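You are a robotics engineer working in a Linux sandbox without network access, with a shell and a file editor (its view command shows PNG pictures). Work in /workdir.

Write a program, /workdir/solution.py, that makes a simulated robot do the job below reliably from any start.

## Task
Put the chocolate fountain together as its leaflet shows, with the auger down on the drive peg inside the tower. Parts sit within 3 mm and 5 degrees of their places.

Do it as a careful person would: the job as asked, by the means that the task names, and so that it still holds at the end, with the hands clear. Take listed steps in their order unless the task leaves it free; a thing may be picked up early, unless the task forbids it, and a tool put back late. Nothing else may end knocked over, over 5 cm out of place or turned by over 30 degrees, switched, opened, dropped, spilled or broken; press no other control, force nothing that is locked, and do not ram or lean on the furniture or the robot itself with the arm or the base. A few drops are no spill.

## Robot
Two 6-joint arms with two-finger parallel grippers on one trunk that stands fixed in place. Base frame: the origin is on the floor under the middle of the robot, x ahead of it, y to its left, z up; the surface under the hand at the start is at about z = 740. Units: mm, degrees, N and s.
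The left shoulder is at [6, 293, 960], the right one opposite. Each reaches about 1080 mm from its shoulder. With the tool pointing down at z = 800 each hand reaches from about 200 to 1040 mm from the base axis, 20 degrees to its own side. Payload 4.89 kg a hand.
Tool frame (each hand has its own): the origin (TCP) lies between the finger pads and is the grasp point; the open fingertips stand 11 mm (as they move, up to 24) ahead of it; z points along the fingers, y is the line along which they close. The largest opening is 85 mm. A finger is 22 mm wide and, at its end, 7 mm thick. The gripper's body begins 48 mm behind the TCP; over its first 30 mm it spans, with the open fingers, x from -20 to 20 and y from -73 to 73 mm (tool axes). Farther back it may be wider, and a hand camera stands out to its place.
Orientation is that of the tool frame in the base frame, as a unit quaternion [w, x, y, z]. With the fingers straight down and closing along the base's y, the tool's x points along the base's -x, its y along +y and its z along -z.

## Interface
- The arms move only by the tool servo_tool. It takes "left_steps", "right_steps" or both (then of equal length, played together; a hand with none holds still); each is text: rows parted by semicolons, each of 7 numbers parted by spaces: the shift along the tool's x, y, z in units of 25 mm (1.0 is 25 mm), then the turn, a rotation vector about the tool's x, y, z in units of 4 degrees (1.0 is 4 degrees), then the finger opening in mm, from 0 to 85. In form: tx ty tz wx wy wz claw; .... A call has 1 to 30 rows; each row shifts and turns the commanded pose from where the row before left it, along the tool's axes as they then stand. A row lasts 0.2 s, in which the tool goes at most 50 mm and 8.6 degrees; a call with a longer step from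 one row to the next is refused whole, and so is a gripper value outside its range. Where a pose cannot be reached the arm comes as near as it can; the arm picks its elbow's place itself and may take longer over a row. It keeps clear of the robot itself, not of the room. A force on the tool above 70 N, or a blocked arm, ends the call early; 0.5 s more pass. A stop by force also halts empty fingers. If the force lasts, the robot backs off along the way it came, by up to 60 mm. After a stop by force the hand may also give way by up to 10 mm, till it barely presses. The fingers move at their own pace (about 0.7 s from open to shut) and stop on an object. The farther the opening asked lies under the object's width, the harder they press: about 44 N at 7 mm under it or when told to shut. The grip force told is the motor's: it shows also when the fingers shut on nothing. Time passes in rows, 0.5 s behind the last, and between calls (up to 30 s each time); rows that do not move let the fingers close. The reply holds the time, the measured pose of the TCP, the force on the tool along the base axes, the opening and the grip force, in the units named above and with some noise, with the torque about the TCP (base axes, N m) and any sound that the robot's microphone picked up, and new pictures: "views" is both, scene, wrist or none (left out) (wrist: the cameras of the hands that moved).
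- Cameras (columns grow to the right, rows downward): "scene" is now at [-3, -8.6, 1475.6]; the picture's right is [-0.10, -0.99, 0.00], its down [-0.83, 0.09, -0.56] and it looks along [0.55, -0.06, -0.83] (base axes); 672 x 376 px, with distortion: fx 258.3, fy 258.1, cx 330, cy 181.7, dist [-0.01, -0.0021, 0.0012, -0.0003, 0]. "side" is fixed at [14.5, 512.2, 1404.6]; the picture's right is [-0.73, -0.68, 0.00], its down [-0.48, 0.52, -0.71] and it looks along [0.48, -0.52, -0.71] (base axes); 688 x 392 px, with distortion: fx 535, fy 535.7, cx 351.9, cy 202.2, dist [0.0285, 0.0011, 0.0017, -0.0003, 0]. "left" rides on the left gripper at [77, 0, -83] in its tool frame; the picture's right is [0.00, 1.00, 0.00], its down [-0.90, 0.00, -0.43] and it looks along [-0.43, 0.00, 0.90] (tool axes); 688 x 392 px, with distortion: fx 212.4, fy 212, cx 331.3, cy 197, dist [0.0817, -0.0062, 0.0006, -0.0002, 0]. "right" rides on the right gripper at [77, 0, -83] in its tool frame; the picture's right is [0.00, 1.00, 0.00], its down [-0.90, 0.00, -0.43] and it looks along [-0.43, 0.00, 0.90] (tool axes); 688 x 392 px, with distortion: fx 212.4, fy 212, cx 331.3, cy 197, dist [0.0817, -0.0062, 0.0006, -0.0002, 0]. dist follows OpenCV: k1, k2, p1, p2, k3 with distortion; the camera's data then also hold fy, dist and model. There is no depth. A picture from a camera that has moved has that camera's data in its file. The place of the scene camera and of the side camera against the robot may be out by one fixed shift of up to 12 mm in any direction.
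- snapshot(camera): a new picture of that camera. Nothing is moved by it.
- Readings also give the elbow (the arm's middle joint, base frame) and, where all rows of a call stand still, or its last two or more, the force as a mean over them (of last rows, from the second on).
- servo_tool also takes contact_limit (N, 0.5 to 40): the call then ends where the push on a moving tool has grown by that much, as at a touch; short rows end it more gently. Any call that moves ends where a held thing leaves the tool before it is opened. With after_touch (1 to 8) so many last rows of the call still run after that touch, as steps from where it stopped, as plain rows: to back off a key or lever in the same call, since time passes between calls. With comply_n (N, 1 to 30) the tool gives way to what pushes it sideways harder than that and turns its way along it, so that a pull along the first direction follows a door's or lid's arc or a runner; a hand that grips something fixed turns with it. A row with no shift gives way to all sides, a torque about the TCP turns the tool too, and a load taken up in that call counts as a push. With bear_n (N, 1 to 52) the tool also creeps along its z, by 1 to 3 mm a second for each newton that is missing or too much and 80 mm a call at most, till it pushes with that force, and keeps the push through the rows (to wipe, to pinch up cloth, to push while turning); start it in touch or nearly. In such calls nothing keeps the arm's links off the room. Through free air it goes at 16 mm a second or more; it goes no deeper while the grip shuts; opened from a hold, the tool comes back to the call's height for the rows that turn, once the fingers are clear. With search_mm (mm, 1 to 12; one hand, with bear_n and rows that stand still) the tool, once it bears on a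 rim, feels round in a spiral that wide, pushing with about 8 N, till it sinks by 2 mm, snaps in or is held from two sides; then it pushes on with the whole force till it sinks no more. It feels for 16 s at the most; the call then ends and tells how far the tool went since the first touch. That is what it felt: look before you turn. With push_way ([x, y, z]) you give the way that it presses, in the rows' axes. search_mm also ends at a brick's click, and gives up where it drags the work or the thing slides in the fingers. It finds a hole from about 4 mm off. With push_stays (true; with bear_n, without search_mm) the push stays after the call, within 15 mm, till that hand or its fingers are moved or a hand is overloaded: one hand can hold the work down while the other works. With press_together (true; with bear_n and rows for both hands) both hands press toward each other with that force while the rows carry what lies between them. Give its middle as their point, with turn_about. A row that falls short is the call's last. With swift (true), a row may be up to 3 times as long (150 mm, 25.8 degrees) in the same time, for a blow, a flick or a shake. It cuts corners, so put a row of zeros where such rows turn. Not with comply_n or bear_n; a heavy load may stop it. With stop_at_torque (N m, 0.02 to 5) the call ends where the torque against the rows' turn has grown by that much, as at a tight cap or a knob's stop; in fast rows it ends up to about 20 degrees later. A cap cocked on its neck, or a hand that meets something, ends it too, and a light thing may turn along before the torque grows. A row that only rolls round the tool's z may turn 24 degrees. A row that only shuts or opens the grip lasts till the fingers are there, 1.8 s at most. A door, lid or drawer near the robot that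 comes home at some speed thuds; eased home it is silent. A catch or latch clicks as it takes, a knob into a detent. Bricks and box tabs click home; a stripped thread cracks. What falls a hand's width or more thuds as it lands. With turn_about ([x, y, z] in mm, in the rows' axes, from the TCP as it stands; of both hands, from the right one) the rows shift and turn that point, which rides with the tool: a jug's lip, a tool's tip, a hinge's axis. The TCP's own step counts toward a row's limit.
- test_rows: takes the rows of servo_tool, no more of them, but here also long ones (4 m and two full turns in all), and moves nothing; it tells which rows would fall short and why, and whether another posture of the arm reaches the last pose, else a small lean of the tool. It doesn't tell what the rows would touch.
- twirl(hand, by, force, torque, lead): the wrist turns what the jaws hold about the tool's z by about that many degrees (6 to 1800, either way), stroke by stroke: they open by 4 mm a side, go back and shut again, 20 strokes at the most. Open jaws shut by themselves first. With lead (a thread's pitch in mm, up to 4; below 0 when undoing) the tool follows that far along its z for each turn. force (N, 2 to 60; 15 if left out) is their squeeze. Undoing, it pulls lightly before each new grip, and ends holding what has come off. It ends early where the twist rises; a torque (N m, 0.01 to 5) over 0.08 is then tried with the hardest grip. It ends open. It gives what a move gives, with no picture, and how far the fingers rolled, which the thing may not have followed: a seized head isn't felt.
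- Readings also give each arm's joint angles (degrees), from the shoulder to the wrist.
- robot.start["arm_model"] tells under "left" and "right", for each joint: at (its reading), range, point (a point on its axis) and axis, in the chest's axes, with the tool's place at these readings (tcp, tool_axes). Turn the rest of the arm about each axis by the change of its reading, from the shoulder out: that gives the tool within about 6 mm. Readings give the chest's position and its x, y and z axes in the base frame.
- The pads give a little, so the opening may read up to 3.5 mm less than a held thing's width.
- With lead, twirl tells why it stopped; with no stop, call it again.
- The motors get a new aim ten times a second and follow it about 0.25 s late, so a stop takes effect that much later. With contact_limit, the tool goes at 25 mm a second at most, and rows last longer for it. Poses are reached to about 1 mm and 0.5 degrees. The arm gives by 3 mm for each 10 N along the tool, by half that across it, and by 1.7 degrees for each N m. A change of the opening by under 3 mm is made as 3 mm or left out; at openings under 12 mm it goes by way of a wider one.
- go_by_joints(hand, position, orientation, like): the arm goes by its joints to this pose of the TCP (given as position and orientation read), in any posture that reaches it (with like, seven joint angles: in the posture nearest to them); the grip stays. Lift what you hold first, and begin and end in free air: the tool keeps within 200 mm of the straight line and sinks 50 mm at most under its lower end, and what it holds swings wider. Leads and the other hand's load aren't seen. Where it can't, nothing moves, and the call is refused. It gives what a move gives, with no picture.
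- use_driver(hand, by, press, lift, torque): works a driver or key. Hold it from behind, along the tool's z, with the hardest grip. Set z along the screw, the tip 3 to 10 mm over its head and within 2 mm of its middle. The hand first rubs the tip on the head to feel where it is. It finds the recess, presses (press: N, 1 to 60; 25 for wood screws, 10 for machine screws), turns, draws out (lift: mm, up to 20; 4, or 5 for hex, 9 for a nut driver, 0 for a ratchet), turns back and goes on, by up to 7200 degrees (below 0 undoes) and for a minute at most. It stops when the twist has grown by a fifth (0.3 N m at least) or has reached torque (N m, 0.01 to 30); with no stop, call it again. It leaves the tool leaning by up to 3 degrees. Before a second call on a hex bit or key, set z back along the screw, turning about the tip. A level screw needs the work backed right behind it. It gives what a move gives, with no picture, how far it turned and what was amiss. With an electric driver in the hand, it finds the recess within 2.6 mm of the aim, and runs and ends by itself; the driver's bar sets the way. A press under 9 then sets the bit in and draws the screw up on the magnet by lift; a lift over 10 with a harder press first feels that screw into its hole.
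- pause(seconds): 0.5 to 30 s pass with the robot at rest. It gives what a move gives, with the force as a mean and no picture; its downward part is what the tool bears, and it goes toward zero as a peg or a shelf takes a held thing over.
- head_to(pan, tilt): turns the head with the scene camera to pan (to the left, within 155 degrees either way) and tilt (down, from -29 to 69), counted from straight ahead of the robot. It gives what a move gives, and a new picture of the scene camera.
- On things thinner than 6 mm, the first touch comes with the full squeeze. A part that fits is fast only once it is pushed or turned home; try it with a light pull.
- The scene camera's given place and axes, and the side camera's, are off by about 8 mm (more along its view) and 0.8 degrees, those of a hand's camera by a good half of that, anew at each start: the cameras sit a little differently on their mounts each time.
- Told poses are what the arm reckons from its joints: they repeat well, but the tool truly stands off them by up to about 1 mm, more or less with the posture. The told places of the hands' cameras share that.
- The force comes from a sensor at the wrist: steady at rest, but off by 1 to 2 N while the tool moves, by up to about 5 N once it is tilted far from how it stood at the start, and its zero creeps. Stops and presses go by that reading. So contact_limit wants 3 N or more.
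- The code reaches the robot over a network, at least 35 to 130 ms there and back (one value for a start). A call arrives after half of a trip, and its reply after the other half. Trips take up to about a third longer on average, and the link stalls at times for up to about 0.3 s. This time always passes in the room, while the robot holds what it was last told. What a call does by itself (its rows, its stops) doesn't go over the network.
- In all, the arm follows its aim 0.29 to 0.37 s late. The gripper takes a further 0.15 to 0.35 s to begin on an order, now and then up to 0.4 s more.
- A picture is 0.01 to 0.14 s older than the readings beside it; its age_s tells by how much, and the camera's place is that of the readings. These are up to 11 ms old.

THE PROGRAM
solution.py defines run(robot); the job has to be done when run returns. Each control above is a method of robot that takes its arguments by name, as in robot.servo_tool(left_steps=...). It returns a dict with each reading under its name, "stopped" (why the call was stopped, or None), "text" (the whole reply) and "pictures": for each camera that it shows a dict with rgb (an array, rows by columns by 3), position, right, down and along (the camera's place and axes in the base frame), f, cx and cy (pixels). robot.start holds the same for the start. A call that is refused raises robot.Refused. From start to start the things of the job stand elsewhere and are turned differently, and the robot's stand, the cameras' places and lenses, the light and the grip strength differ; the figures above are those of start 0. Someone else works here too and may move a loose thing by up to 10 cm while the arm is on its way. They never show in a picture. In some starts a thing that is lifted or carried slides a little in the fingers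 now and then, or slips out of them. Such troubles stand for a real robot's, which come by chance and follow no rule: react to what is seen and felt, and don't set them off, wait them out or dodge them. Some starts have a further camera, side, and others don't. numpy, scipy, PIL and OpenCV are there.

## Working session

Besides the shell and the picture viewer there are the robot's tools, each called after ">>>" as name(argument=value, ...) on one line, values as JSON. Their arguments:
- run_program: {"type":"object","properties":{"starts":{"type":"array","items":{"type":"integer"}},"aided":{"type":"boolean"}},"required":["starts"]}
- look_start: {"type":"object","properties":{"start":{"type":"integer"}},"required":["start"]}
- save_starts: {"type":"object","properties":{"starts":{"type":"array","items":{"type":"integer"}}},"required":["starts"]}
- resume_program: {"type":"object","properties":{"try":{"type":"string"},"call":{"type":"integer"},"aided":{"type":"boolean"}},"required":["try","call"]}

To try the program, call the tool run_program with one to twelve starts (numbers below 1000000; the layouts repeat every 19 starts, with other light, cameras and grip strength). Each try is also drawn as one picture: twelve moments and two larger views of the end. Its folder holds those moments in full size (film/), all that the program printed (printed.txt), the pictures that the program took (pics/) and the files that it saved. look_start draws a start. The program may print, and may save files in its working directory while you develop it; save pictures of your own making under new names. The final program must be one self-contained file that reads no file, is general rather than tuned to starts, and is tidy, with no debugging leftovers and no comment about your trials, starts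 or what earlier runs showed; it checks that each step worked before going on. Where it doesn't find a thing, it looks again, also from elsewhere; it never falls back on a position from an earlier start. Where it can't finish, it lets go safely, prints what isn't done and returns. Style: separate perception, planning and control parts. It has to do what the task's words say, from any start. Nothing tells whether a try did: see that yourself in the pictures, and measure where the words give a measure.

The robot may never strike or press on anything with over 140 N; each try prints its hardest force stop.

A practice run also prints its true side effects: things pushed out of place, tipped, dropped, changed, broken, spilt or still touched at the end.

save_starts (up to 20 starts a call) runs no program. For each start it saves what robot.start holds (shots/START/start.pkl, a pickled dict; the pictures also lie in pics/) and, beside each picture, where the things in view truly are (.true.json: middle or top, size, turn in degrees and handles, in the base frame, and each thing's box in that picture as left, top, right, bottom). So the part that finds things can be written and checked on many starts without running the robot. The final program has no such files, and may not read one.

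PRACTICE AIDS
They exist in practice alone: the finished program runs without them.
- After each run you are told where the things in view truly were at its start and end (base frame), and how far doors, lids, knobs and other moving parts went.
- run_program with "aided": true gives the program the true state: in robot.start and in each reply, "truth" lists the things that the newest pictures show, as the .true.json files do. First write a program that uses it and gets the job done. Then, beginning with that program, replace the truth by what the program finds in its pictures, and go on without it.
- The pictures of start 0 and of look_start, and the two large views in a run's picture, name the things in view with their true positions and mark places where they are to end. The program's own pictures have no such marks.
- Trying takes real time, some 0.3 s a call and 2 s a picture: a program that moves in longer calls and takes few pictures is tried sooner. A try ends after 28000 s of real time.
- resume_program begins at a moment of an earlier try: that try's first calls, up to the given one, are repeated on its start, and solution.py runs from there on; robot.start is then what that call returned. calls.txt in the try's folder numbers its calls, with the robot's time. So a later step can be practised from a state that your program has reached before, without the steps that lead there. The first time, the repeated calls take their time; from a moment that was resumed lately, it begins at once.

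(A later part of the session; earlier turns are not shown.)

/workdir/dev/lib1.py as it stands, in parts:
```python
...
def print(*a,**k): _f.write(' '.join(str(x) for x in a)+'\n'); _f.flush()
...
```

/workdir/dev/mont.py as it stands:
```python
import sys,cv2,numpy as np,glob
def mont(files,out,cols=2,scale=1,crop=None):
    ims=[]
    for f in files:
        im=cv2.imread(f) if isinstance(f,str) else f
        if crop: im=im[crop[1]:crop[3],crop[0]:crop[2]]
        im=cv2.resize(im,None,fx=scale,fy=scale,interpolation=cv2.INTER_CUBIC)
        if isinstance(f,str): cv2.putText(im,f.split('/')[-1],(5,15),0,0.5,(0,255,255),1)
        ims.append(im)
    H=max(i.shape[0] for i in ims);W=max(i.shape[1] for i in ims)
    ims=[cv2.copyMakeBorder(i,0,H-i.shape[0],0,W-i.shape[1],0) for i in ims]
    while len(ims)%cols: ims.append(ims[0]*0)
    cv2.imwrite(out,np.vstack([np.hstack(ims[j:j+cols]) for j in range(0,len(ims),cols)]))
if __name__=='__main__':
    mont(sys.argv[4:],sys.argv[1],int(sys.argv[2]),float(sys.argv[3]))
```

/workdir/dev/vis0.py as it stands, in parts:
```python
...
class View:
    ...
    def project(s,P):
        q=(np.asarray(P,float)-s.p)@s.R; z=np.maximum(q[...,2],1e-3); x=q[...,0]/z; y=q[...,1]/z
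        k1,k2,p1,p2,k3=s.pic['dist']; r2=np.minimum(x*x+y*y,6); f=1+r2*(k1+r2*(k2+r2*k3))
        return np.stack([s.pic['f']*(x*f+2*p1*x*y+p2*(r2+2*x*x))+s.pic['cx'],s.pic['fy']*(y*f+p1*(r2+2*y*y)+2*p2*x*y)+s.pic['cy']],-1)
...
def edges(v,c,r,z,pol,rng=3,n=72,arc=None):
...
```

View /tmp/a.png

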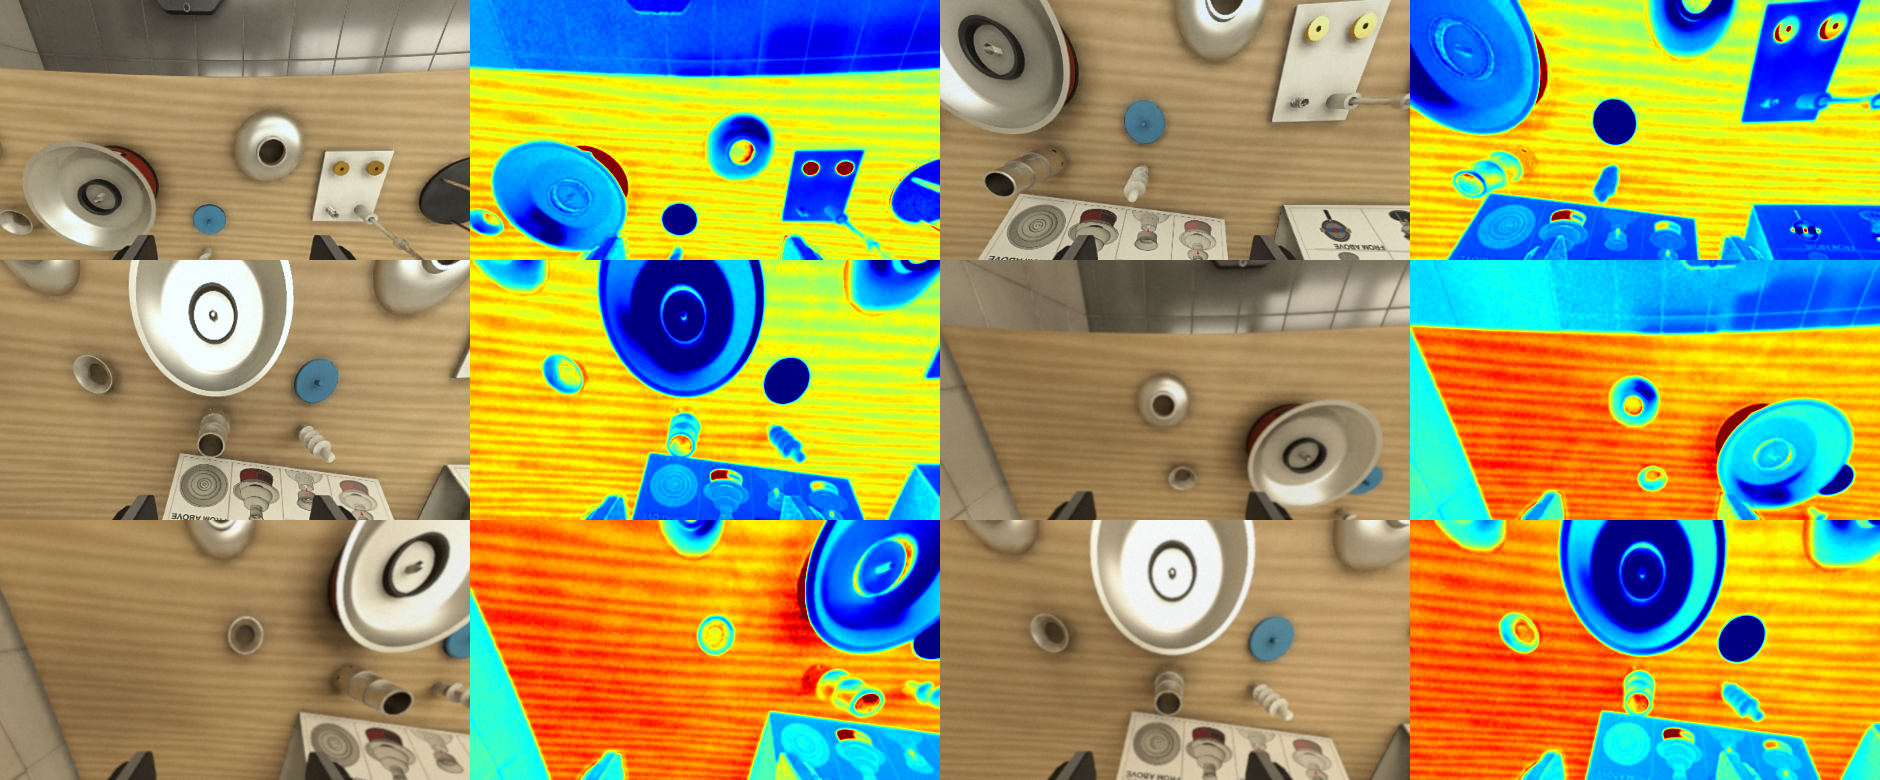

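```bash
cd /workdir; ls runs/005_start0 runs/005_start0/film; python -c "
import pickle,cv2,sys,numpy as np,glob
sys.path.insert(0,'dev')
from mont import mont
ims=[]
for n in (0,16,11,5):
    s=pickle.load(open(f'shots/{n}/start.pkl','rb'))
    from vis0 import View
    for cam in ('side','scene'):
        v=View(s['pictures'][cam]); p=np.array(s['left_position']); im=v.rgb[:,:,::-1].copy()
        K=5; im=cv2.resize(im,None,fx=K,fy=K,interpolation=cv2.INTER_CUBIC); im=(255*(im/255.)**0.55).astype(np.uint8)
        def pr(P): return tuple(((v.project(np.array(P,float))+.5)*K).astype(int))
        c=p+[-77,0,83]
        for d in ([0,0,0],[0,25,0],[0,-25,0],[-25,0,0],[0,0,25]): cv2.circle(im,pr(c+d),3,(0,255,0),-1)
        cv2.circle(im,pr(p),3,(0,0,255),-1)
        u,w=pr(p+[-20,0,70]); im=cv2.copyMakeBorder(im,600,600,600,600,0)
        ims.append(im[w+600-230:w+600+230,u+600-230:u+600+230])
mont(ims,'/tmp/a.png',4)
"
```

```text
runs/005_start0:
calls.txt
film
film.png
log.pkl
pics
printed.txt
solution.py

runs/005_start0/film:
00_0s.png
01_11s.png
02_22s.png
03_40s.png
04_53s.png
05_66s.png
06_77s.png
07_88s.png
08_102s.png
09_122s.png
10_136s.png
11_146s.png
```

View /tmp/a.png

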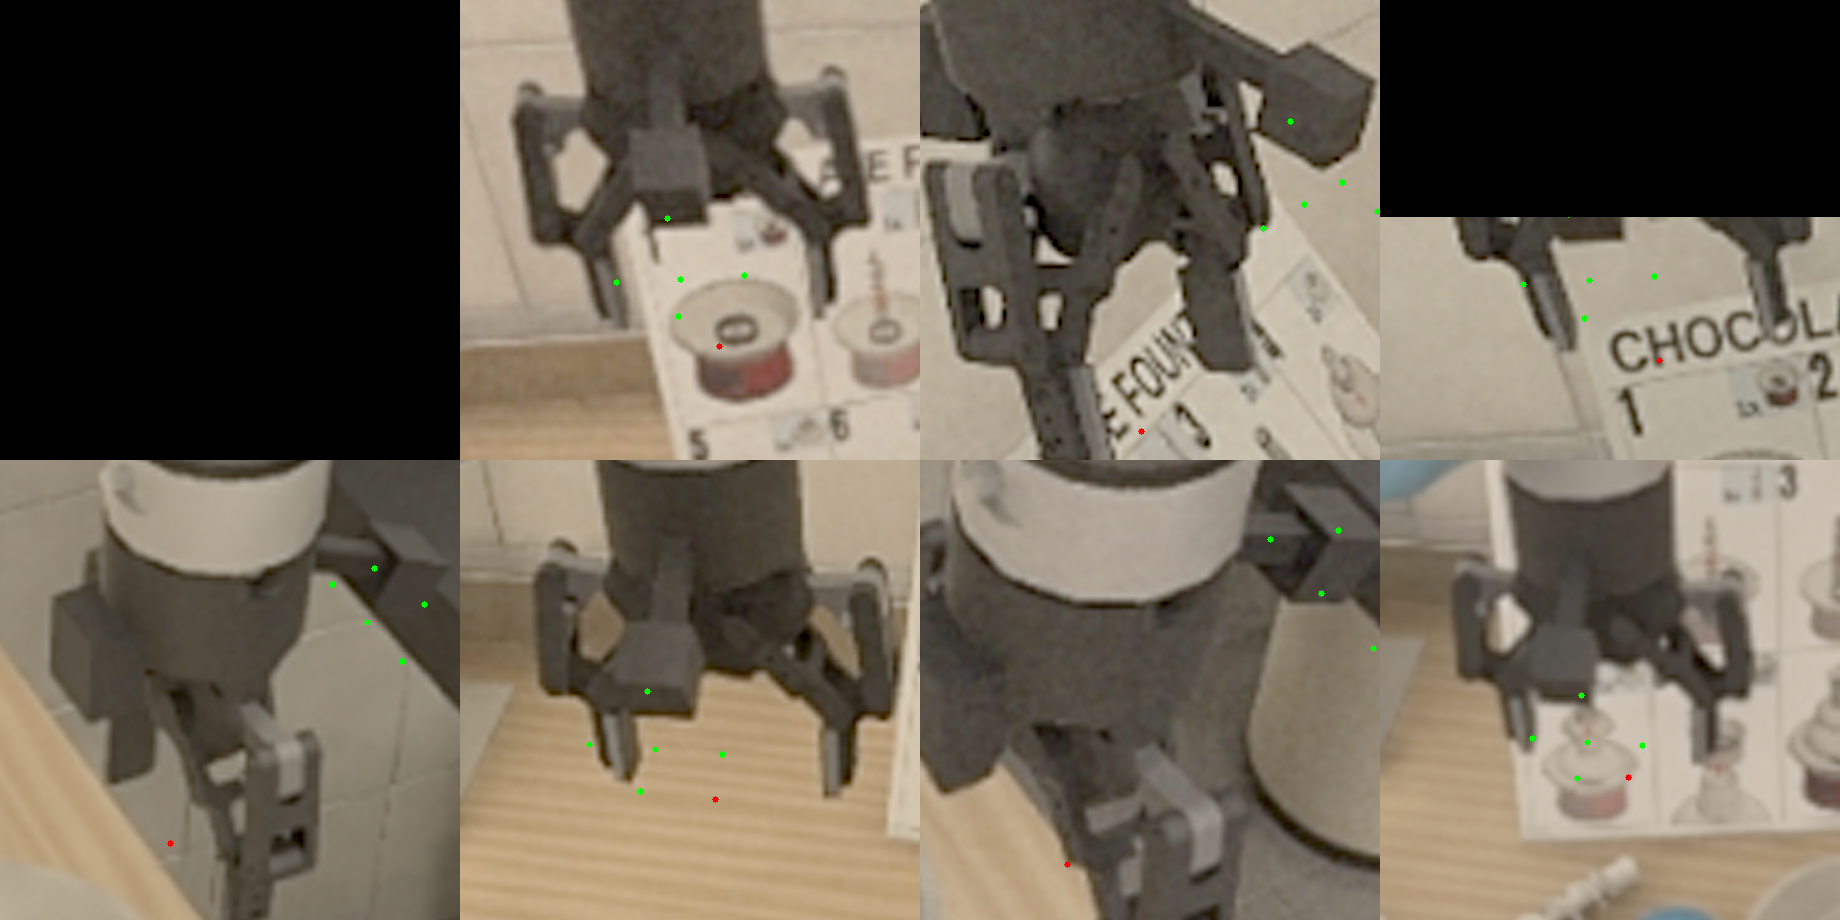

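```bash
mkdir -p /workdir/src; cd /workdir; cat > src/a_head.py <<'EOF'
"""Put the chocolate fountain together: auger, tower, large tier, small tier, crown.

Lengths are in mm, angles in degrees and places in the robot's base frame.
The file has five parts: shapes, perception, planning, control and the job itself.
"""
from collections import namedtuple
from dataclasses import dataclass

import cv2
import numpy as np
from scipy import ndimage
from scipy.optimize import least_squares
from scipy.spatial.transform import Rotation

# ======================================================================================
# Shapes
# ======================================================================================

TABLE_HEIGHT = 740.0
UP = np.array([0.0, 0.0, 1.0])
FINGERS_DOWN = np.diag([-1.0, 1.0, -1.0])
CAMERA_PLACE = np.array([77.0, 0.0, -83.0])
CAMERA_SIGHT = np.array([-0.432, 0.0, 0.902])
CAMERA_PITCH = 25.6
WIDEST = 85.0

# A circular edge of a part. `layer` is the picture layer that shows it and `rise` is +1 if that
# layer grows outward across it. `side` limits it to the arc that faces the camera ("near") or
# to the rest ("far").
Ring = namedtuple("Ring", "radius height layer rise side", defaults=[None])

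EOF
cat > /tmp/t1.py <<'EOF'
import pickle,numpy as np,cv2,sys
sys.path.insert(0,'/workdir/dev')
from mont import mont
L=pickle.load(open('/workdir/runs/006_start1/log.pkl','rb'))
print([(i,l['tag'],l['cam'][0]) for i,l in enumerate(L)])
ims=[]
for l in L:
    if l['tag'].startswith(('over','aligned')) or l['tag'].endswith(('over','aligned')):
        ims.append(l['pic']['rgb'][:,:,::-1])
mont(ims[:9],'/tmp/a.png',3,0.9)
EOF
python /tmp/t1.py
```

```text
[(0, 'start', 's'), (1, 'start', 'r'), (2, 'start', 'l'), (3, 'start', 's'), (4, 'survey', 'l'), (5, 'survey', 'l'), (6, 'survey', 'l'), (7, 'calib', 'l'), (8, 'calib', 'l'), (9, 'calib', 'l'), (10, 'calib', 'l'), (11, 'calib', 'l'), (12, 'calib', 'l'), (13, 'survey', 'r'), (14, 'survey', 'r'), (15, 'survey', 'r'), (16, 'calib', 'r'), (17, 'calib', 'r'), (18, 'calib', 'r'), (19, 'calib', 'r'), (20, 'calib', 'r'), (21, 'calib', 'r'), (22, 'white auger over', 'l'), (23, 'white auger shut', 'l'), (24, 'white auger lifted', 'l'), (25, 'white auger aligned', 'l'), (26, 'white auger down', 'l'), (27, 'white auger check', 'l'), (28, 'fountain tower over', 'r'), (29, 'fountain tower shut', 'r'), (30, 'fountain tower lifted', 'r'), (31, 'fountain tower aligned', 'r'), (32, 'fountain tower down', 'r'), (33, 'fountain tower check', 'r'), (34, 'large fountain tier over', 'l'), (35, 'large fountain tier shut', 'l'), (36, 'large fountain tier lifted', 'l'), (37, 'large fountain tier aligned', 'l'), (38, 'large fountain tier down', 'l'), (39, 'large fountain tier check', 'l'), (40, 'small fountain tier over', 'r'), (41, 'small fountain tier shut', 'r'), (42, 'small fountain tier lifted', 'r'), (43, 'small fountain tier aligned', 'r'), (44, 'small fountain tier down', 'r'), (45, 'small fountain tier check', 'r'), (46, 'fountain crown over',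 'r'), (47, 'fountain crown shut', 'r'), (48, 'fountain crown lifted', 'r'), (49, 'fountain crown aligned', 'r'), (50, 'fountain crown down', 'r'), (51, 'fountain crown check', 'r')]
```

View /tmp/a.png

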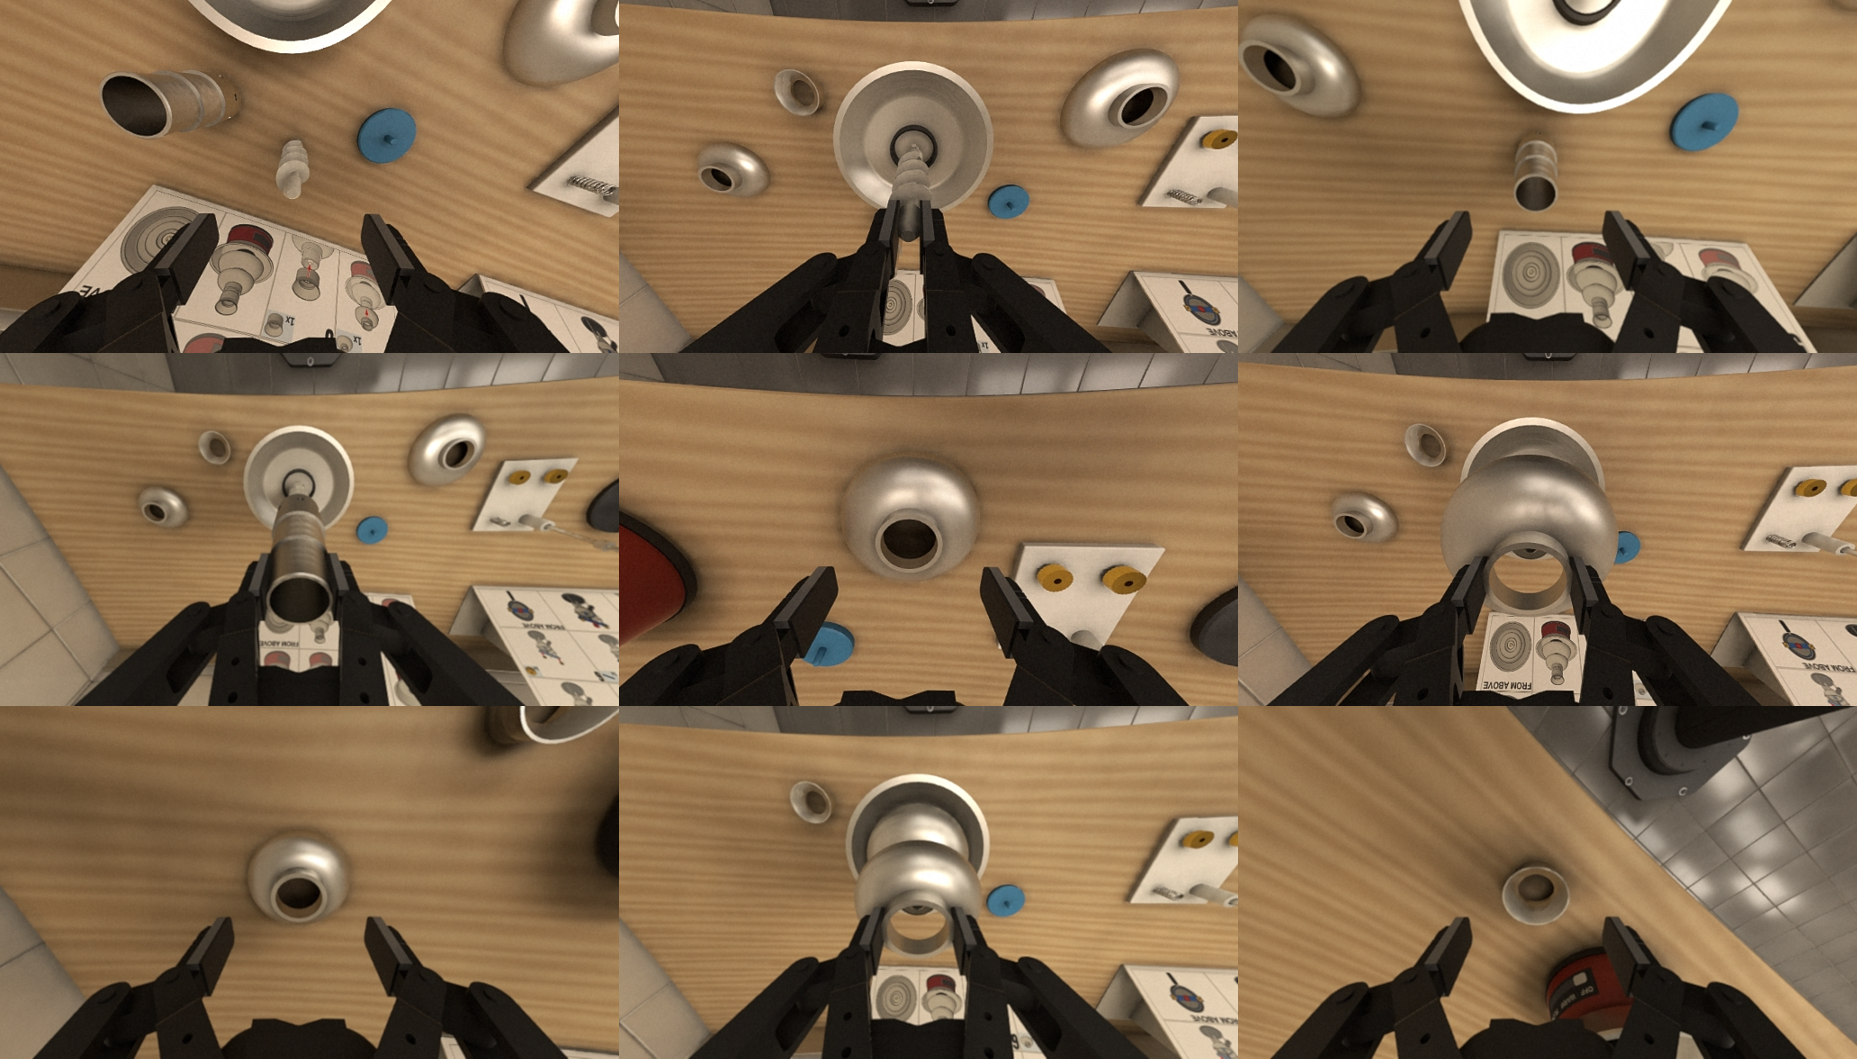

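```bash
cd /workdir; cat > src/a_head.py <<'EOF'
"""Put the chocolate fountain together: auger, tower, large tier, small tier, crown.

Lengths are in mm, angles in degrees and places in the robot's base frame.
The file has five parts: shapes, perception, planning, control and the job itself.
"""
from collections import namedtuple
from dataclasses import dataclass

import cv2
import numpy as np
from scipy import ndimage
from scipy.optimize import least_squares
from scipy.spatial.transform import Rotation

# ======================================================================================
# Shapes
# ======================================================================================

NOMINAL_TABLE = 740.0
UP = np.array([0.0, 0.0, 1.0])
FINGERS_DOWN = np.diag([-1.0, 1.0, -1.0])
CAMERA_PLACE = np.array([77.0, 0.0, -83.0])
CAMERA_AXES = np.array([[0.0, -0.902, -0.432], [1.0, 0.0, 0.0], [0.0, -0.432, 0.902]])
CAMERA_PITCH = 25.6
WIDEST = 85.0

# A round edge of a part. `layer` names the picture layer that shows it, and `rise` is +1 if that
# layer grows outward across the edge, -1 if it falls. `side` keeps only the arc whose outer wall
# faces the camera ("near") or only the rest ("far").
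Ring = namedtuple("Ring", "radius height layer rise side", defaults=[None])


@dataclass(frozen=True)
class Part:
    """A part of the fountain. Heights count from its own foot."""
    name: str
    solids: tuple           # cylinders that enclose it: (radius, bottom, top)
    rings: tuple = ()
    seat: float = 0.0       # its foot over the table once it is in place
    grip_width: float = 0.0
    grip_depth: float = 0.0  # how far the fingertips go down past its top
    top_opening: float = 0.0  # opening at which the fingertips rest on its top

    @property
    def height(self):
        return max(top for _, _, top in self.solids)

    @property
    def radius(self):
        return max(radius for radius, _, _ in self.solids)


BASE = Part("base", ((76, 0, 64), (86, 64, 80), (94, 80, 94)),
            (Ring(94, 94, "tint", -1), Ring(30.2, 82.6, "gray", 1, "far"),
             Ring(30.2, 68.6, "gray", 1, "near"), Ring(25.4, 68.7, "gray", -1, "far"),
             Ring(25.4, 80.4, "gray", -1, "near")))
AUGER = Part("auger", ((10, 0, 24), (15.5, 24, 112), (7, 112, 134)),
             seat=68, grip_width=14, grip_depth=21)
TOWER = Part("tower", ((25, 0, 55), (22, 55, 98), (18.5, 98, 136)),
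             (Ring(16.3, 136, "gray", 1), Ring(18.5, 136, "tint", -1, "far")),
             seat=68, grip_width=37.5, grip_depth=34, top_opening=24)
LARGE_TIER = Part("large tier", ((66, 0, 18), (50, 18, 30), (26.5, 30, 42)),
                  (Ring(22.2, 42, "gray", 1), Ring(60, 10, "tint", -1)),
                  seat=100, grip_width=52.5, grip_depth=13, top_opening=47)
SMALL_TIER = Part("small tier", ((50, 0, 14), (40, 14, 22), (23.2, 22, 36)),
                  (Ring(19, 36, "gray", 1), Ring(45, 8, "tint", -1)),
                  seat=146, grip_width=46, grip_depth=14, top_opening=40)
CROWN = Part("crown", ((22, 0, 15), (28, 15, 28)),
             (Ring(28, 28, "tint", -1), Ring(16, 15, "gray", 1)),
             seat=192, grip_width=54.5, grip_depth=22, top_opening=44)
LEAFLET_ORDER = (AUGER, TOWER, LARGE_TIER, SMALL_TIER, CROWN)


def finger_reach(opening):
    """How far the fingertips stand ahead of the TCP: they swing forward as they shut."""
    return 11 + 0.93 * (np.sqrt(57.15 ** 2 - (opening / 2 - 4.93) ** 2) - 43.05)


def turn(axis, degrees):
    return Rotation.from_rotvec(np.radians(degrees) * np.asarray(axis, float)).as_matrix()


def heading(degrees):
    """The level unit vectors at these angles from the base's x."""
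    angle = np.radians(degrees)
    return np.stack([np.cos(angle), np.sin(angle), np.zeros_like(angle)], -1)


def unit(vectors):
    return vectors / np.maximum(np.linalg.norm(vectors, axis=-1, keepdims=True), 1e-9)


def apart(a, b):
    """Distance between two places, seen from above."""
    return float(np.hypot(a[0] - b[0], a[1] - b[1]))

EOF
cat > src/b_see.py <<'EOF'

# ======================================================================================
# Perception
# ======================================================================================


class Grid:
    """A square of level cells; arrays over it are indexed [y, x]."""

    def __init__(self, middle, reach, cell):
        self.cell = cell
        self.size = 2 * int(reach / cell) + 1
        self.corner = np.asarray(middle[:2], float) - cell * (self.size // 2)
        steps = cell * np.arange(self.size)
        self.x, self.y = np.meshgrid(self.corner[0] + steps, self.corner[1] + steps)

    def distance(self, place):
        return np.hypot(self.x - place[0], self.y - place[1])

    def peaks(self, scores, count, spacing=30):
        """The highest scores that lie apart, each with its place."""
        scores, found = scores.copy(), []
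        for _ in range(count):
            at = np.unravel_index(scores.argmax(), scores.shape)
            place = np.array([self.x[at], self.y[at]])
            found.append((float(scores[at]), place))
            scores[self.distance(place) < spacing] = -1
        return found


class View:
    """A picture freed of distortion, with its camera's pose and the layers that show things.

    "gray" is the brightness. "tint" is zero on the wooden table, lit or shaded, and positive on
    white and grey things. "thing" runs from 0 on wood to 1 on whatever has another colour.
    """

    def __init__(self, picture, tcp=None, opening=WIDEST, mount=np.zeros(6)):
        left, _, right = np.linalg.svd(np.column_stack(
            [picture["right"], picture["down"], picture["along"]]))
        self.told_axes = self.axes = left @ right
        self.place = np.array(picture["position"], float)
        self.tcp = tcp
        self.lens = np.array([[picture["f"], 0, picture["cx"]],
                              [0, picture.get("fy", picture["f"]), picture["cy"]], [0, 0, 1.0]])
        rgb = np.asarray(picture["rgb"], np.float32)
        maps = cv2.initUndistortRectifyMap(self.lens, np.array(picture.get("dist", [0.0] * 5)),
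                                           None, self.lens, rgb.shape[1::-1], cv2.CV_32FC1)
        seen = np.zeros(rgb.shape[:2], np.float32)
        seen[3:-3, 3:-3] = 1
        seen = cv2.remap(seen, *maps, cv2.INTER_NEAREST)
        if tcp is not None:
            self.set_mount(mount)
            tip = CAMERA_AXES.T @ ([11, 0, finger_reach(opening)] - CAMERA_PLACE)
            seen[int(self.lens[1, 2] + self.lens[1, 1] * tip[1] / tip[2]) - 10:] = 0
        rgb = cv2.remap(rgb, *maps, cv2.INTER_CUBIC, borderMode=cv2.BORDER_REPLICATE)
        self.layers = self._split(np.maximum(rgb, 0), seen)

    @staticmethod
    def _split(rgb, seen):
        soft = cv2.GaussianBlur(rgb, (0, 0), 0.8) + 2
        warmth = np.log(soft[..., 0] / soft[..., 2])
        lit = (seen > 0) & (soft[..., 0] > 35)
        counts, bounds = np.histogram(warmth[lit], 100, (0.1, 1.1))
        counts = ndimage.gaussian_filter1d(counts.astype(float), 3)
        modes = (counts == ndimage.maximum_filter1d(counts, 9)) & (counts >= 0.15 * counts.max())
        wood = float(bounds[np.flatnonzero(modes)[-1]])
        on_wood = lit & (np.abs(warmth - wood) < 0.06)
        level = float(np.median(soft[..., 1][on_wood])) if on_wood.any() else 128.0
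        return {"seen": seen,
                "gray": rgb.mean(2) / level,
                "tint": (rgb[..., 2] - rgb[..., 0] * float(np.exp(-wood))) * 2 / level,
                "thing": np.clip(np.maximum(wood - warmth - 0.06, warmth - wood - 0.2) / 0.16, 0, 1)}

    def set_mount(self, mount):
        """Correct how a hand camera sits on its hand: a shift and a turn along its own axes."""
        self.axes = self.told_axes @ Rotation.from_rotvec(np.radians(mount[3:])).as_matrix()
        self.place = self.tcp + self.told_axes @ (CAMERA_AXES.T @ CAMERA_PLACE + mount[:3])

    def project(self, points):
        rays = (points - self.place) @ self.axes @ self.lens.T
        return rays[..., :2] / np.maximum(rays[..., 2:], 1e-3)

    def sample(self, layer, pixels):
        flat = np.clip(pixels.reshape(-1, pixels.shape[-2], 2), -9, 9999).astype(np.float32)
        values = cv2.remap(self.layers[layer], flat, None, cv2.INTER_LINEAR)
        return values.reshape(pixels.shape[:-1])

    def plan(self, layer, grid, z):
        """A layer as it falls on the level plane at height z."""
        plane = np.column_stack([[grid.cell, 0, 0], [0, grid.cell, 0],
                                 np.append(grid.corner, z) - self.place])
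        image = cv2.warpPerspective(self.layers[layer], self.lens @ self.axes.T @ plane,
                                    (grid.size, grid.size),
                                    flags=cv2.INTER_LINEAR | cv2.WARP_INVERSE_MAP)
        if layer == "seen":
            along = self.axes[:, 2]
            image *= (along[0] * (grid.x - self.place[0]) + along[1] * (grid.y - self.place[1])
                      + along[2] * (z - self.place[2])) > 30
        return image

    def worth(self, grid, z):
        """How much this view has to say about each cell: near and steep sight counts most."""
        drop = max(self.place[2] - z, 1.0)
        reach = np.hypot(grid.distance(self.place), drop)
        return np.minimum(1.6 * self.lens[0, 0] / reach, 1) ** 2 * (drop / reach) ** 2


def ring_kernels(radius):
    """Correlation kernels for the x and y gradients along a circle (radius in cells)."""
    steps = np.arange(-int(radius) - 2, int(radius) + 3)
    x, y = np.meshgrid(steps, steps)
    reach = np.maximum(np.hypot(x, y), 1e-6)
    line = np.maximum(1 - np.abs(reach - radius), 0)
    line /= line.sum()
    return line, line * x / reach, line * y / reach


def ring_scores(view, part, grid, foot):
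    """For each cell: how well the part's rings show if it stands there, and how much is in view."""
    total = shown = 0
    for ring in part.rings:
        z = foot + ring.height
        seen = cv2.erode((view.plan("seen", grid, z) > 0.99).astype(np.float32), np.ones((5, 5)))
        image = cv2.GaussianBlur(view.plan(ring.layer, grid, z), (0, 0), 1.0)
        gx, gy = cv2.Sobel(image, -1, 1, 0) / 8, cv2.Sobel(image, -1, 0, 1) / 8
        scale = seen / np.sqrt(gx * gx + gy * gy + 0.02 ** 2)
        line, kx, ky = ring_kernels(ring.radius / grid.cell)
        weight = 0.5 if ring.side else 1.0
        total = total + weight * ring.rise * (cv2.filter2D(gx * scale, -1, kx)
                                              + cv2.filter2D(gy * scale, -1, ky))
        shown = shown + weight * cv2.filter2D(seen, -1, line)
    full = sum(0.5 if ring.side else 1.0 for ring in part.rings)
    return total / full, shown / full


def standing_auger_scores(view, grid, foot):
    """For each cell: how well a white column that stands there shows against its flanks."""
    away = unit(np.stack([grid.x - view.place[0], grid.y - view.place[1]], -1))
    rows, columns = np.indices(grid.x.shape, np.float32)
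    across_x, across_y = (-away[..., 1] / grid.cell), (away[..., 0] / grid.cell)
    total, shown, cores = 0, 0, []
    heights = np.arange(12, 125, 16)
    for height in heights:
        image = view.plan("thing", grid, foot + height)
        seen = view.plan("seen", grid, foot + height)
        flanks = [cv2.remap(image, (columns + side * across_x).astype(np.float32),
                            (rows + side * across_y).astype(np.float32), cv2.INTER_LINEAR)
                  for side in (-25, 25)]
        core = cv2.GaussianBlur(image, (0, 0), 4 / grid.cell)
        total = total + seen * (core - 0.35 * (flanks[0] + flanks[1]) - 0.3 * np.maximum(*flanks))
        shown = shown + seen
        cores.append(np.where(seen > 0.99, image, 1))
    gaps = 1 - np.mean(cores, 0)
    return total / len(heights) - gaps, shown / len(heights)


def standing_scores(views, part, grid, foot, slack=0.0):
    """The views' joint score for the part standing in each cell; slack allows for camera error."""
    total = weight = 0
    for view in views:
        if part is AUGER:
            scores, shown = standing_auger_scores(view, grid, foot)
        else:
            scores, shown = ring_scores(view, part, grid, foot)
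        if slack:
            scores = ndimage.maximum_filter(scores, 2 * int(slack / grid.cell) + 1)
        worth = view.worth(grid, foot + part.height / 2)
        total, weight = total + worth * scores, weight + worth * shown
    return total / (weight + 0.15)


# A curve that may show as an edge: its points, with the direction along it and outward from it.
Curve = namedtuple("Curve", "points along outward layer rise")


def ring_curves(part, foot, camera):
    """The arcs of the part's rings, counted from its foot, that show from this camera place."""
    outward = heading(np.arange(0, 360, 5.0))
    curves = []
    for ring in part.rings:
        facing = outward @ (camera - foot) - ring.radius
        keep = {None: facing < np.inf, "near": facing > 3, "far": facing < 0}[ring.side]
        out = outward[keep]
        curves.append(Curve(ring.radius * out + ring.height * UP, np.cross(UP, out), out,
                            ring.layer, ring.rise))
    return curves


def find_edges(view, curve, foot, span):
    """Look across the curve, `span` pixels either way, for its edge in the picture.

    Returns the curve's points that found one, those edges' pixels, the directions across them
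    and how many points were in view.
    """
    pixels = view.project(foot + curve.points)
    inside = view.sample("seen", pixels[None])[0] > 0.99 if len(pixels) else np.zeros(0, bool)
    points, pixels = curve.points[inside], pixels[inside]
    if not len(points):
        return points, pixels, pixels, 0
    along = unit(view.project(foot + points + curve.along[inside]) - pixels)
    across = along[:, ::-1] * [1, -1]
    outward = view.project(foot + points + curve.outward[inside]) - pixels
    across *= np.sign((across * outward).sum(1))[:, None]
    steps = np.arange(-span - 0.75, span + 0.76, 0.25)
    lines = pixels[:, None] + across[:, None] * steps[:, None]
    profile = np.mean([view.sample(curve.layer, lines + k * along[:, None])
                       for k in (-1.5, -0.5, 0.5, 1.5)], 0)
    slope = curve.rise * ndimage.gaussian_filter1d(profile, 2.5, 1, order=1, mode="nearest") * 4
    best = slope[:, 1:-1].argmax(1) + 1
    before, peak, after = (slope[np.arange(len(best)), best + k] for k in (-1, 0, 1))
    offset = steps[best] + 0.125 * (before - after) / np.minimum(before - 2 * peak + after, -1e-9)
    good = (peak > 0.02) & (peak >= before) & (peak >= after)
    return points[good], (pixels + across * offset[:, None])[good], across[good], len(points)


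def fit_curves(views, curves_for, foot, spread, spans=(5, 3, 2), mount=None):
    """Shift a part (and, if one is given, the camera mount) till its curves lie on their edges.

    `spread` is how far the foot may be expected to be off along x, y and z. Returns the foot, the
    share of the points in view that lie on an edge, and the mount.
    """
    first = np.concatenate([foot, [] if mount is None else mount])
    spread = np.concatenate([spread, [] if mount is None else [5, 5, 5, 0.7, 0.7, 0.7]])
    guess, share = first, 0.0
    for span in spans:
        found = [(view, *find_edges(view, curve, guess[:3], span))
                 for view in views for curve in curves_for(guess[:3], view.place)]

        def misses(values):
            if mount is not None:
                for view in views:
                    view.set_mount(values[3:])
            gaps = [((view.project(values[:3] + points) - pixels) * across).sum(1)
                    for view, points, pixels, across, _ in found]
            return np.concatenate(gaps + [0.5 * (values - first) / spread])

        guess = least_squares(misses, guess, loss="cauchy", f_scale=0.2 * span).x
        hits = (np.abs(misses(guess)[:-len(guess)]) < 1.0).sum()
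        share = hits / max(sum(item[-1] for item in found), 40)
    return guess[:3], share, guess[3:]


def fit_rings(views, part, foot, spread, **options):
    return fit_curves(views, lambda at, camera: ring_curves(part, at, camera), foot, spread,
                      **options)

EOF
cat > dev/load.py <<'EOF'
import glob,pickle,sys,time,os
sys.path.insert(0,'/workdir/dev')
exec(''.join(open(f).read() for f in sorted(glob.glob('/workdir/src/[a-y]_*.py'))))
from mont import mont
np.set_printoptions(suppress=True,linewidth=200,precision=2)
NAMES={'base':'chocolate fountain base','auger':'white auger','tower':'fountain tower','large tier':'large fountain tier','small tier':'small fountain tier','crown':'fountain crown'}
def mkview(l,mount=np.zeros(6)):
    c=l['cam']
    if c in('left','right'): return View(l['pic'],np.array(l['state'][c+'_position'],float),min(85,l['state'][c+'_grip_width']),mount)
    return View(l['pic'])
def truth(l):
    return {k:t for t in l['state'].get('truth',[]) for k,n in NAMES.items() if n==t['name']}
def loadlog(d): return pickle.load(open(d+'/log.pkl','rb'))
EOF
cat > /tmp/t2.py <<'EOF'
exec(open('/workdir/dev/load.py').read())
for n in range(19):
    s=pickle.load(open(f'/workdir/shots/{n}/start.pkl','rb'))
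    import json
    T={t['name']:t for f in glob.glob(f'/workdir/shots/{n}/pics/*.true.json') for j in [json.load(open(f))] for t in (j if isinstance(j,list) else j.get('things',j))}
    t0=time.time()
    V=[mkview(dict(cam=c,pic=p,state=s)) for c,p in s['pictures'].items() if c!='side']
    g=Grid((600,0),600,3)
    pk=g.peaks(standing_scores(V,BASE,g,740,slack=9),3,80)
    pk1=g.peaks(standing_scores(V[:1],BASE,g,740),2,80)
    print(n,[(round(a,2),(p-T[NAMES['base']]['centre'][:2]).round()) for a,p in pk+pk1],round(time.time()-t0,1))
M={}
for d in sorted(glob.glob('/workdir/runs/00[67]_*')):
    L=loadlog(d); T=truth(L[0])
    for h in('left','right'):
        V=[mkview(l) for l in L if l['cam']==h and l['tag']=='calib']
        g=Grid(T['base']['centre'],150,2)
        pk=[g.peaks(standing_scores([v],BASE,g,740),1)[0] for v in V]
        t0=time.time()
        foot,share,m=fit_rings(V,BASE,np.append(np.mean([p for a,p in pk],0),740),[10,10,3],spans=(8,6,4,3,2),mount=np.zeros(6))
        M[d,h]=m,foot
        print(d[-7:],h,foot-[*T['base']['centre'][:2],740],round(share,2),m,np.array([a for a,p in pk]),round(time.time()-t0,1))
pickle.dump(M,open('/tmp/M.pkl','wb'))
EOF
python /tmp/t2.py
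```

```text
0 [(0.66, array([7., 8.])), (0.21, array([ -41., -232.])), (0.18, array([280.,  59.])), (0.27, array([19., -1.])), (0.16, array([-353., -391.]))] 0.5
1 [(0.55, array([-11.,   5.])), (0.16, array([-431., -304.])), (0.15, array([ 91., 176.])), (0.33, array([-14.,   2.])), (0.14, array([-422., -313.]))] 0.5
2 [(0.5, array([7., 8.])), (0.19, array([-107., -253.])), (0.17, array([-215.,  116.])), (0.26, array([ 7., -1.])), (0.13, array([-464., -295.]))] 0.5
3 [(0.48, array([2., 9.])), (0.19, array([ -25., -339.])), (0.15, array([-142.,   39.])), (0.22, array([26., -6.])), (0.13, array([-598., -324.]))] 0.5
4 [(0.37, array([ 9., -3.])), (0.17, array([-276.,  459.])), (0.17, array([-132., -186.])), (0.19, array([ 24., -12.])), (0.11, array([-522., -396.]))] 0.5
5 [(0.43, array([8., 3.])), (0.17, array([-145., -312.])), (0.17, array([-127., -198.])), (0.23, array([23.,  9.])), (0.13, array([-478., -321.]))] 0.5
6 [(0.57, array([-6., 11.])), (0.24, array([-90., 212.])), (0.23, array([-60., 119.])), (0.32, array([3., 5.])), (0.13, array([-315., -391.]))] 0.5
7 [(0.63, array([9., 2.])), (0.21, array([-144.,  215.])), (0.19, array([ 57., 152.])), (0.33, array([ 0., -4.])), (0.16, array([-378., -376.]))] 0.6
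8 [(0.5, array([8., 7.])), (0.16, array([-91., 307.])), (0.16, array([-445., -248.])), (0.31, array([ 2., 10.])), (0.15, array([-436., -257.]))] 0.5
9 [(0.53, array([-1.,  5.])), (0.17, array([-154., -226.])), (0.17, array([-208.,  101.])), (0.28, array([-10.,  11.])), (0.15, array([-478., -346.]))] 0.5
10 [(0.51, array([-5.,  8.])), (0.17, array([ -77., -196.])), (0.16, array([  -8., -289.])), (0.32, array([-11.,  -1.])), (0.14, array([-425., -370.]))] 0.5
11 [(0.56, array([7., 1.])), (0.16, array([   4., -209.])), (0.15, array([-122.,  271.])), (0.29, array([19., -8.])), (0.12, array([-515.,  394.]))] 0.6
12 [(0.63, array([-16.,   7.])), (0.14, array([-85., 235.])), (0.14, array([ 50., 133.])), (0.33, array([-7.,  4.])), (0.12, array([-343., -308.]))] 0.6
13 [(0.52, array([-15.,  -6.])), (0.18, array([-309., -180.])), (0.17, array([-165., -273.])), (0.36, array([-24., -15.])), (0.15, array([-156.,  246.]))] 0.6
14 [(0.58, array([6., 7.])), (0.15, array([   0., -392.])), (0.15, array([ 30., 148.])), (0.25, array([9., 7.])), (0.13, array([-441., -326.]))] 0.5
15 [(0.51, array([8., 1.])), (0.2, array([-187., -278.])), (0.18, array([-82., 169.])), (0.26, array([20., -2.])), (0.16, array([-427., -305.]))] 0.7
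16 [(0.45, array([ 9., -2.])), (0.3, array([ 84., 136.])), (0.24, array([ 108., -332.])), (0.4, array([18., -5.])), (0.17, array([-267., -377.]))] 0.5
17 [(0.51, array([-1.,  4.])), (0.17, array([-511., -344.])), (0.16, array([ -49., -302.])), (0.35, array([-10.,  -5.])), (0.15, array([-502., -353.]))] 0.5
18 [(0.55, array([-6.,  6.])), (0.18, array([ 297., -189.])), (0.17, array([105., 189.])), (0.33, array([ 3., -3.])), (0.13, array([-336., -345.]))] 0.5
_start1 left [-0.67 -0.17 -0.38] 0.99 [ 5.25 -0.43  5.96 -0.35 -0.08 -0.22] [0.58 0.59 0.6  0.75 0.41 0.6 ] 0.2
_start1 right [ 0.03 -0.35  0.18] 0.99 [-0.81 -1.4  -4.05 -0.7  -0.   -0.33] [0.58 0.62 0.6  0.77 0.45 0.62] 0.2
_start2 left [ 0.33 -0.25 -0.85] 1.0 [ 0.21 -0.39 11.96 -0.21  0.18 -0.45] [0.54 0.52 0.51 0.52 0.41 0.5 ] 0.1
_start2 right [1.25 0.04 0.72] 0.99 [ 2.19  0.2   0.64 -0.14 -0.06 -0.24] [0.59 0.63 0.64 0.79 0.48 0.64] 0.1
_start3 left [ 0.14 -0.03 -0.35] 0.99 [-2.54  1.24 12.64 -0.54 -0.05  0.15] [0.56 0.52 0.51 0.44 0.37 0.47] 0.2
_start3 right [ 0.37 -0.43 -0.49] 0.99 [ 2.6  -0.06  0.17  0.11 -0.2   0.23] [0.6  0.62 0.62 0.79 0.41 0.62] 0.1
_start4 left [-0.26  0.47 -1.25] 0.99 [-1.69  0.58  1.75  0.08  0.23 -0.33] [0.58 0.62 0.62 0.79 0.41 0.62] 0.2
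_start4 right [0.12 0.48 0.81] 0.99 [-0.32  2.16 -0.62 -0.32  0.14 -1.  ] [0.6  0.62 0.62 0.8  0.43 0.62] 0.2
_start5 left [-0.88 -0.12 -1.05] 0.98 [ 0.99 -0.36 -1.49 -0.39  0.74 -0.07] [0.56 0.61 0.61 0.8  0.42 0.59] 0.2
_start5 right [-0.72 -0.39 -1.18] 0.98 [ 4.92  0.62 10.94  0.05  0.77  0.32] [0.54 0.57 0.53 0.6  0.39 0.53] 0.2
_start6 left [ 0.45 -0.24 -0.46] 0.99 [ 0.67  0.17 -0.56 -0.46 -0.44  0.25] [0.58 0.6  0.56 0.75 0.46 0.61] 0.1
_start6 right [ 0.2  -0.59 -0.8 ] 0.99 [ 1.11 -3.09  8.25 -0.07  0.06  0.03] [0.57 0.57 0.53 0.72 0.41 0.56] 0.1
start13 left [-0.02  0.99 -1.24] 1.0 [ 3.94  0.91  5.86 -0.51 -0.13 -0.13] [0.61 0.6  0.6  0.77 0.47 0.63] 0.1
start13 right [-0.11  0.63 -0.53] 0.99 [-2.46  1.42 -5.55 -0.41 -0.8  -0.88] [0.57 0.61 0.59 0.77 0.43 0.6 ] 0.2
start15 left [-0.17 -0.31 -0.99] 0.99 [-2.77 -2.61 11.4  -0.2   0.47  0.18] [0.54 0.51 0.45 0.51 0.38 0.49] 0.2
start15 right [ 0.88  0.02 -0.04] 0.99 [ 0.91 -0.7  -3.01  0.1   0.42 -0.09] [0.56 0.64 0.61 0.74 0.46 0.6 ] 0.2
start16 left [-0.17 -0.38 -0.11] 0.98 [ 1.19 -0.21 -0.2   0.24  0.18  0.1 ] [0.55 0.62 0.61 0.8  0.41 0.61] 0.1
start16 right [ 0.13 -0.35 -0.68] 0.98 [ 4.55  0.74 -1.8  -0.43  0.51 -0.05] [0.57 0.62 0.6  0.78 0.4  0.57] 0.2
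```

```bash
cd /workdir; cat > /tmp/t3.py <<'EOF'
exec(open('/workdir/dev/load.py').read())
M=pickle.load(open('/tmp/M.pkl','rb'))
for d in sorted(glob.glob('/workdir/runs/00[67]_*')):
    L=loadlog(d); T=truth(L[0])
    V=[mkview(l,M[d,l['cam']][0]) for l in L if l['tag'] in('calib','survey')]
    g=Grid(T['base']['centre'],480,2); print(d)
    for p in LEAFLET_ORDER:
        t0=time.time()
        s=standing_scores(V,p,g,740); s[g.distance(T['base']['centre'])<76+p.radius]=-1
        pk=g.peaks(s,3)
        print('   ',p.name,[(round(a,2),(q-T[p.name]['centre'][:2]).round()) for a,q in pk],round(time.time()-t0,1))
EOF
python /tmp/t3.py | sed 's/array//g'
```

```text
/workdir/runs/006_start1
    auger [(0.92, ([-2., -3.])), (0.46, ([ -92., -343.])), (0.43, ([ -34., -103.]))] 1.2
    tower [(0.76, ([1., 0.])), (0.41, ([-199.,  440.])), (0.39, ([-133.,  402.]))] 1.3
    large tier [(0.85, ([ 0., -3.])), (0.31, ([ 116., -579.])), (0.3, ([-158.,  -37.]))] 1.3
    small tier [(0.84, ([2., 1.])), (0.6, ([-114.,  595.])), (0.44, ([ 52., 479.]))] 1.4
    crown [(0.84, ([1., 2.])), (0.49, ([181., 324.])), (0.41, ([157., 582.]))] 1.6
/workdir/runs/006_start2
    auger [(0.8, ([1., 1.])), (0.36, ([ -59., -233.])), (0.36, ([-59.,  63.]))] 1.1
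    tower [(0.67, ([0., 0.])), (0.4, ([-230.,  478.])), (0.4, ([-344.,  -30.]))] 1.3
    large tier [(0.9, ([-1.,  0.])), (0.43, ([315., -54.])), (0.38, ([ 327., -256.]))] 1.2
    small tier [(0.9, ([2., 2.])), (0.56, ([ -2., 416.])), (0.43, ([166., -50.]))] 1.4
    crown [(0.81, ([2., 2.])), (0.43, ([-38., 426.])), (0.43, ([-166.,   48.]))] 1.4
/workdir/runs/006_start3
    auger [(0.84, ([3., 1.])), (0.37, ([-261., -445.])), (0.36, ([-261., -413.]))] 1.1
    tower [(0.71, ([ 2., -1.])), (0.4, ([ 72., 337.])), (0.38, ([ 74., 375.]))] 1.3
    large tier [(0.9, ([ 2., -1.])), (0.39, ([-138.,  127.])), (0.38, ([392., -85.]))] 1.2
    small tier [(0.85, ([-1.,  3.])), (0.64, ([-101.,  545.])), (0.39, ([ 87., 457.]))] 1.3
    crown [(0.8, ([-2.,  1.])), (0.46, ([ 22., 323.])), (0.42, ([ 14., 421.]))] 1.2
/workdir/runs/006_start4
    auger [(0.85, ([-6.,  2.])), (0.39, ([-120.,  314.])), (0.38, ([-360., -334.]))] 0.9
    tower [(0.66, ([-1.,  1.])), (0.39, ([-225.,  401.])), (0.39, ([-225.,  361.]))] 1.2
    large tier [(0.85, ([-2., -2.])), (0.35, ([  -6., -498.])), (0.33, ([-172.,   80.]))] 1.1
    small tier [(0.82, ([4., 1.])), (0.59, ([  0., 527.])), (0.39, ([164., 393.]))] 1.3
    crown [(0.71, ([2., 2.])), (0.47, ([  6., 360.])), (0.4, ([200., 294.]))] 1.2
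/workdir/runs/006_start5
    auger [(0.4, ([-286., -377.])), (0.36, ([-48., 221.])), (0.34, ([-286.,  -89.]))] 0.9
    tower [(0.7, ([2., 1.])), (0.44, ([ -14., -117.])), (0.4, ([-190.,  509.]))] 1.2
    large tier [(0.84, ([-1., -3.])), (0.4, ([ 277., -139.])), (0.37, ([-217.,   97.]))] 1.1
    small tier [(0.84, ([1., 3.])), (0.59, ([ 33., 519.])), (0.42, ([181., -67.]))] 1.2
    crown [(0.82, ([1., 3.])), (0.42, ([-43., 459.])), (0.4, ([-73., 707.]))] 1.2
/workdir/runs/006_start6
    auger [(0.74, ([ 9., -1.])), (0.32, ([ 93., 379.])), (0.32, ([-347., -219.]))] 0.8
    tower [(0.7, ([0., 1.])), (0.4, ([-134.,  645.])), (0.37, ([-134.,  607.]))] 1.1
    large tier [(0.9, ([ 0., -2.])), (0.39, ([362., -18.])), (0.33, ([364., -48.]))] 1.1
    small tier [(0.88, ([-1.,  1.])), (0.68, ([  9., 377.])), (0.42, ([209., 201.]))] 1.2
    crown [(0.86, ([-2.,  2.])), (0.42, ([-220.,  -32.])), (0.42, ([-22., 162.]))] 1.2
/workdir/runs/007_start13
    auger [(0.37, ([ 23., 190.])), (0.34, ([-169., -418.])), (0.32, ([-169., -124.]))] 0.9
    tower [(0.71, ([1., 0.])), (0.38, ([ 71., 344.])), (0.37, ([ 69., 384.]))] 1.2
    large tier [(0.91, ([ 0., -1.])), (0.41, ([360., -11.])), (0.39, ([ 404., -213.]))] 1.1
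    small tier [(0.85, ([-1.,  4.])), (0.67, ([-47., 504.])), (0.43, ([171., 534.]))] 1.3
    crown [(0.86, ([-1.,  3.])), (0.44, ([103., 425.])), (0.39, ([-71., 457.]))] 1.2
/workdir/runs/007_start15
    auger [(0.66, ([-244.,  103.])), (0.39, ([-202.,   55.])), (0.35, ([-194.,  315.]))] 0.9
    tower [(0.58, ([0., 2.])), (0.48, ([-218.,  330.])), (0.41, ([ -70., -112.]))] 1.2
    large tier [(0.85, ([ 1., -1.])), (0.48, ([-29.,   5.])), (0.35, ([415., -75.]))] 1.1
    small tier [(0.84, ([1., 2.])), (0.77, ([-81., 360.])), (0.45, ([ 61., 380.]))] 1.3
    crown [(0.72, ([1., 2.])), (0.48, ([-61., 464.])), (0.45, ([-131.,   82.]))] 1.2
/workdir/runs/007_start16
    auger [(0.82, ([-6., -1.])), (0.36, ([-206.,  291.])), (0.34, ([-96., 371.]))] 1.0
    tower [(0.76, ([0., 2.])), (0.61, ([-292.,  230.])), (0.47, ([-290.,  182.]))] 1.2
    large tier [(0.91, ([ 1., -1.])), (0.34, ([  15., -397.])), (0.31, ([ 391., -417.]))] 1.1
    small tier [(0.9, ([0., 1.])), (0.65, ([-22., 421.])), (0.39, ([138., 337.]))] 1.3
    crown [(0.75, ([-1.,  3.])), (0.46, ([-77., 145.])), (0.46, ([ 55., 493.]))] 1.3
```

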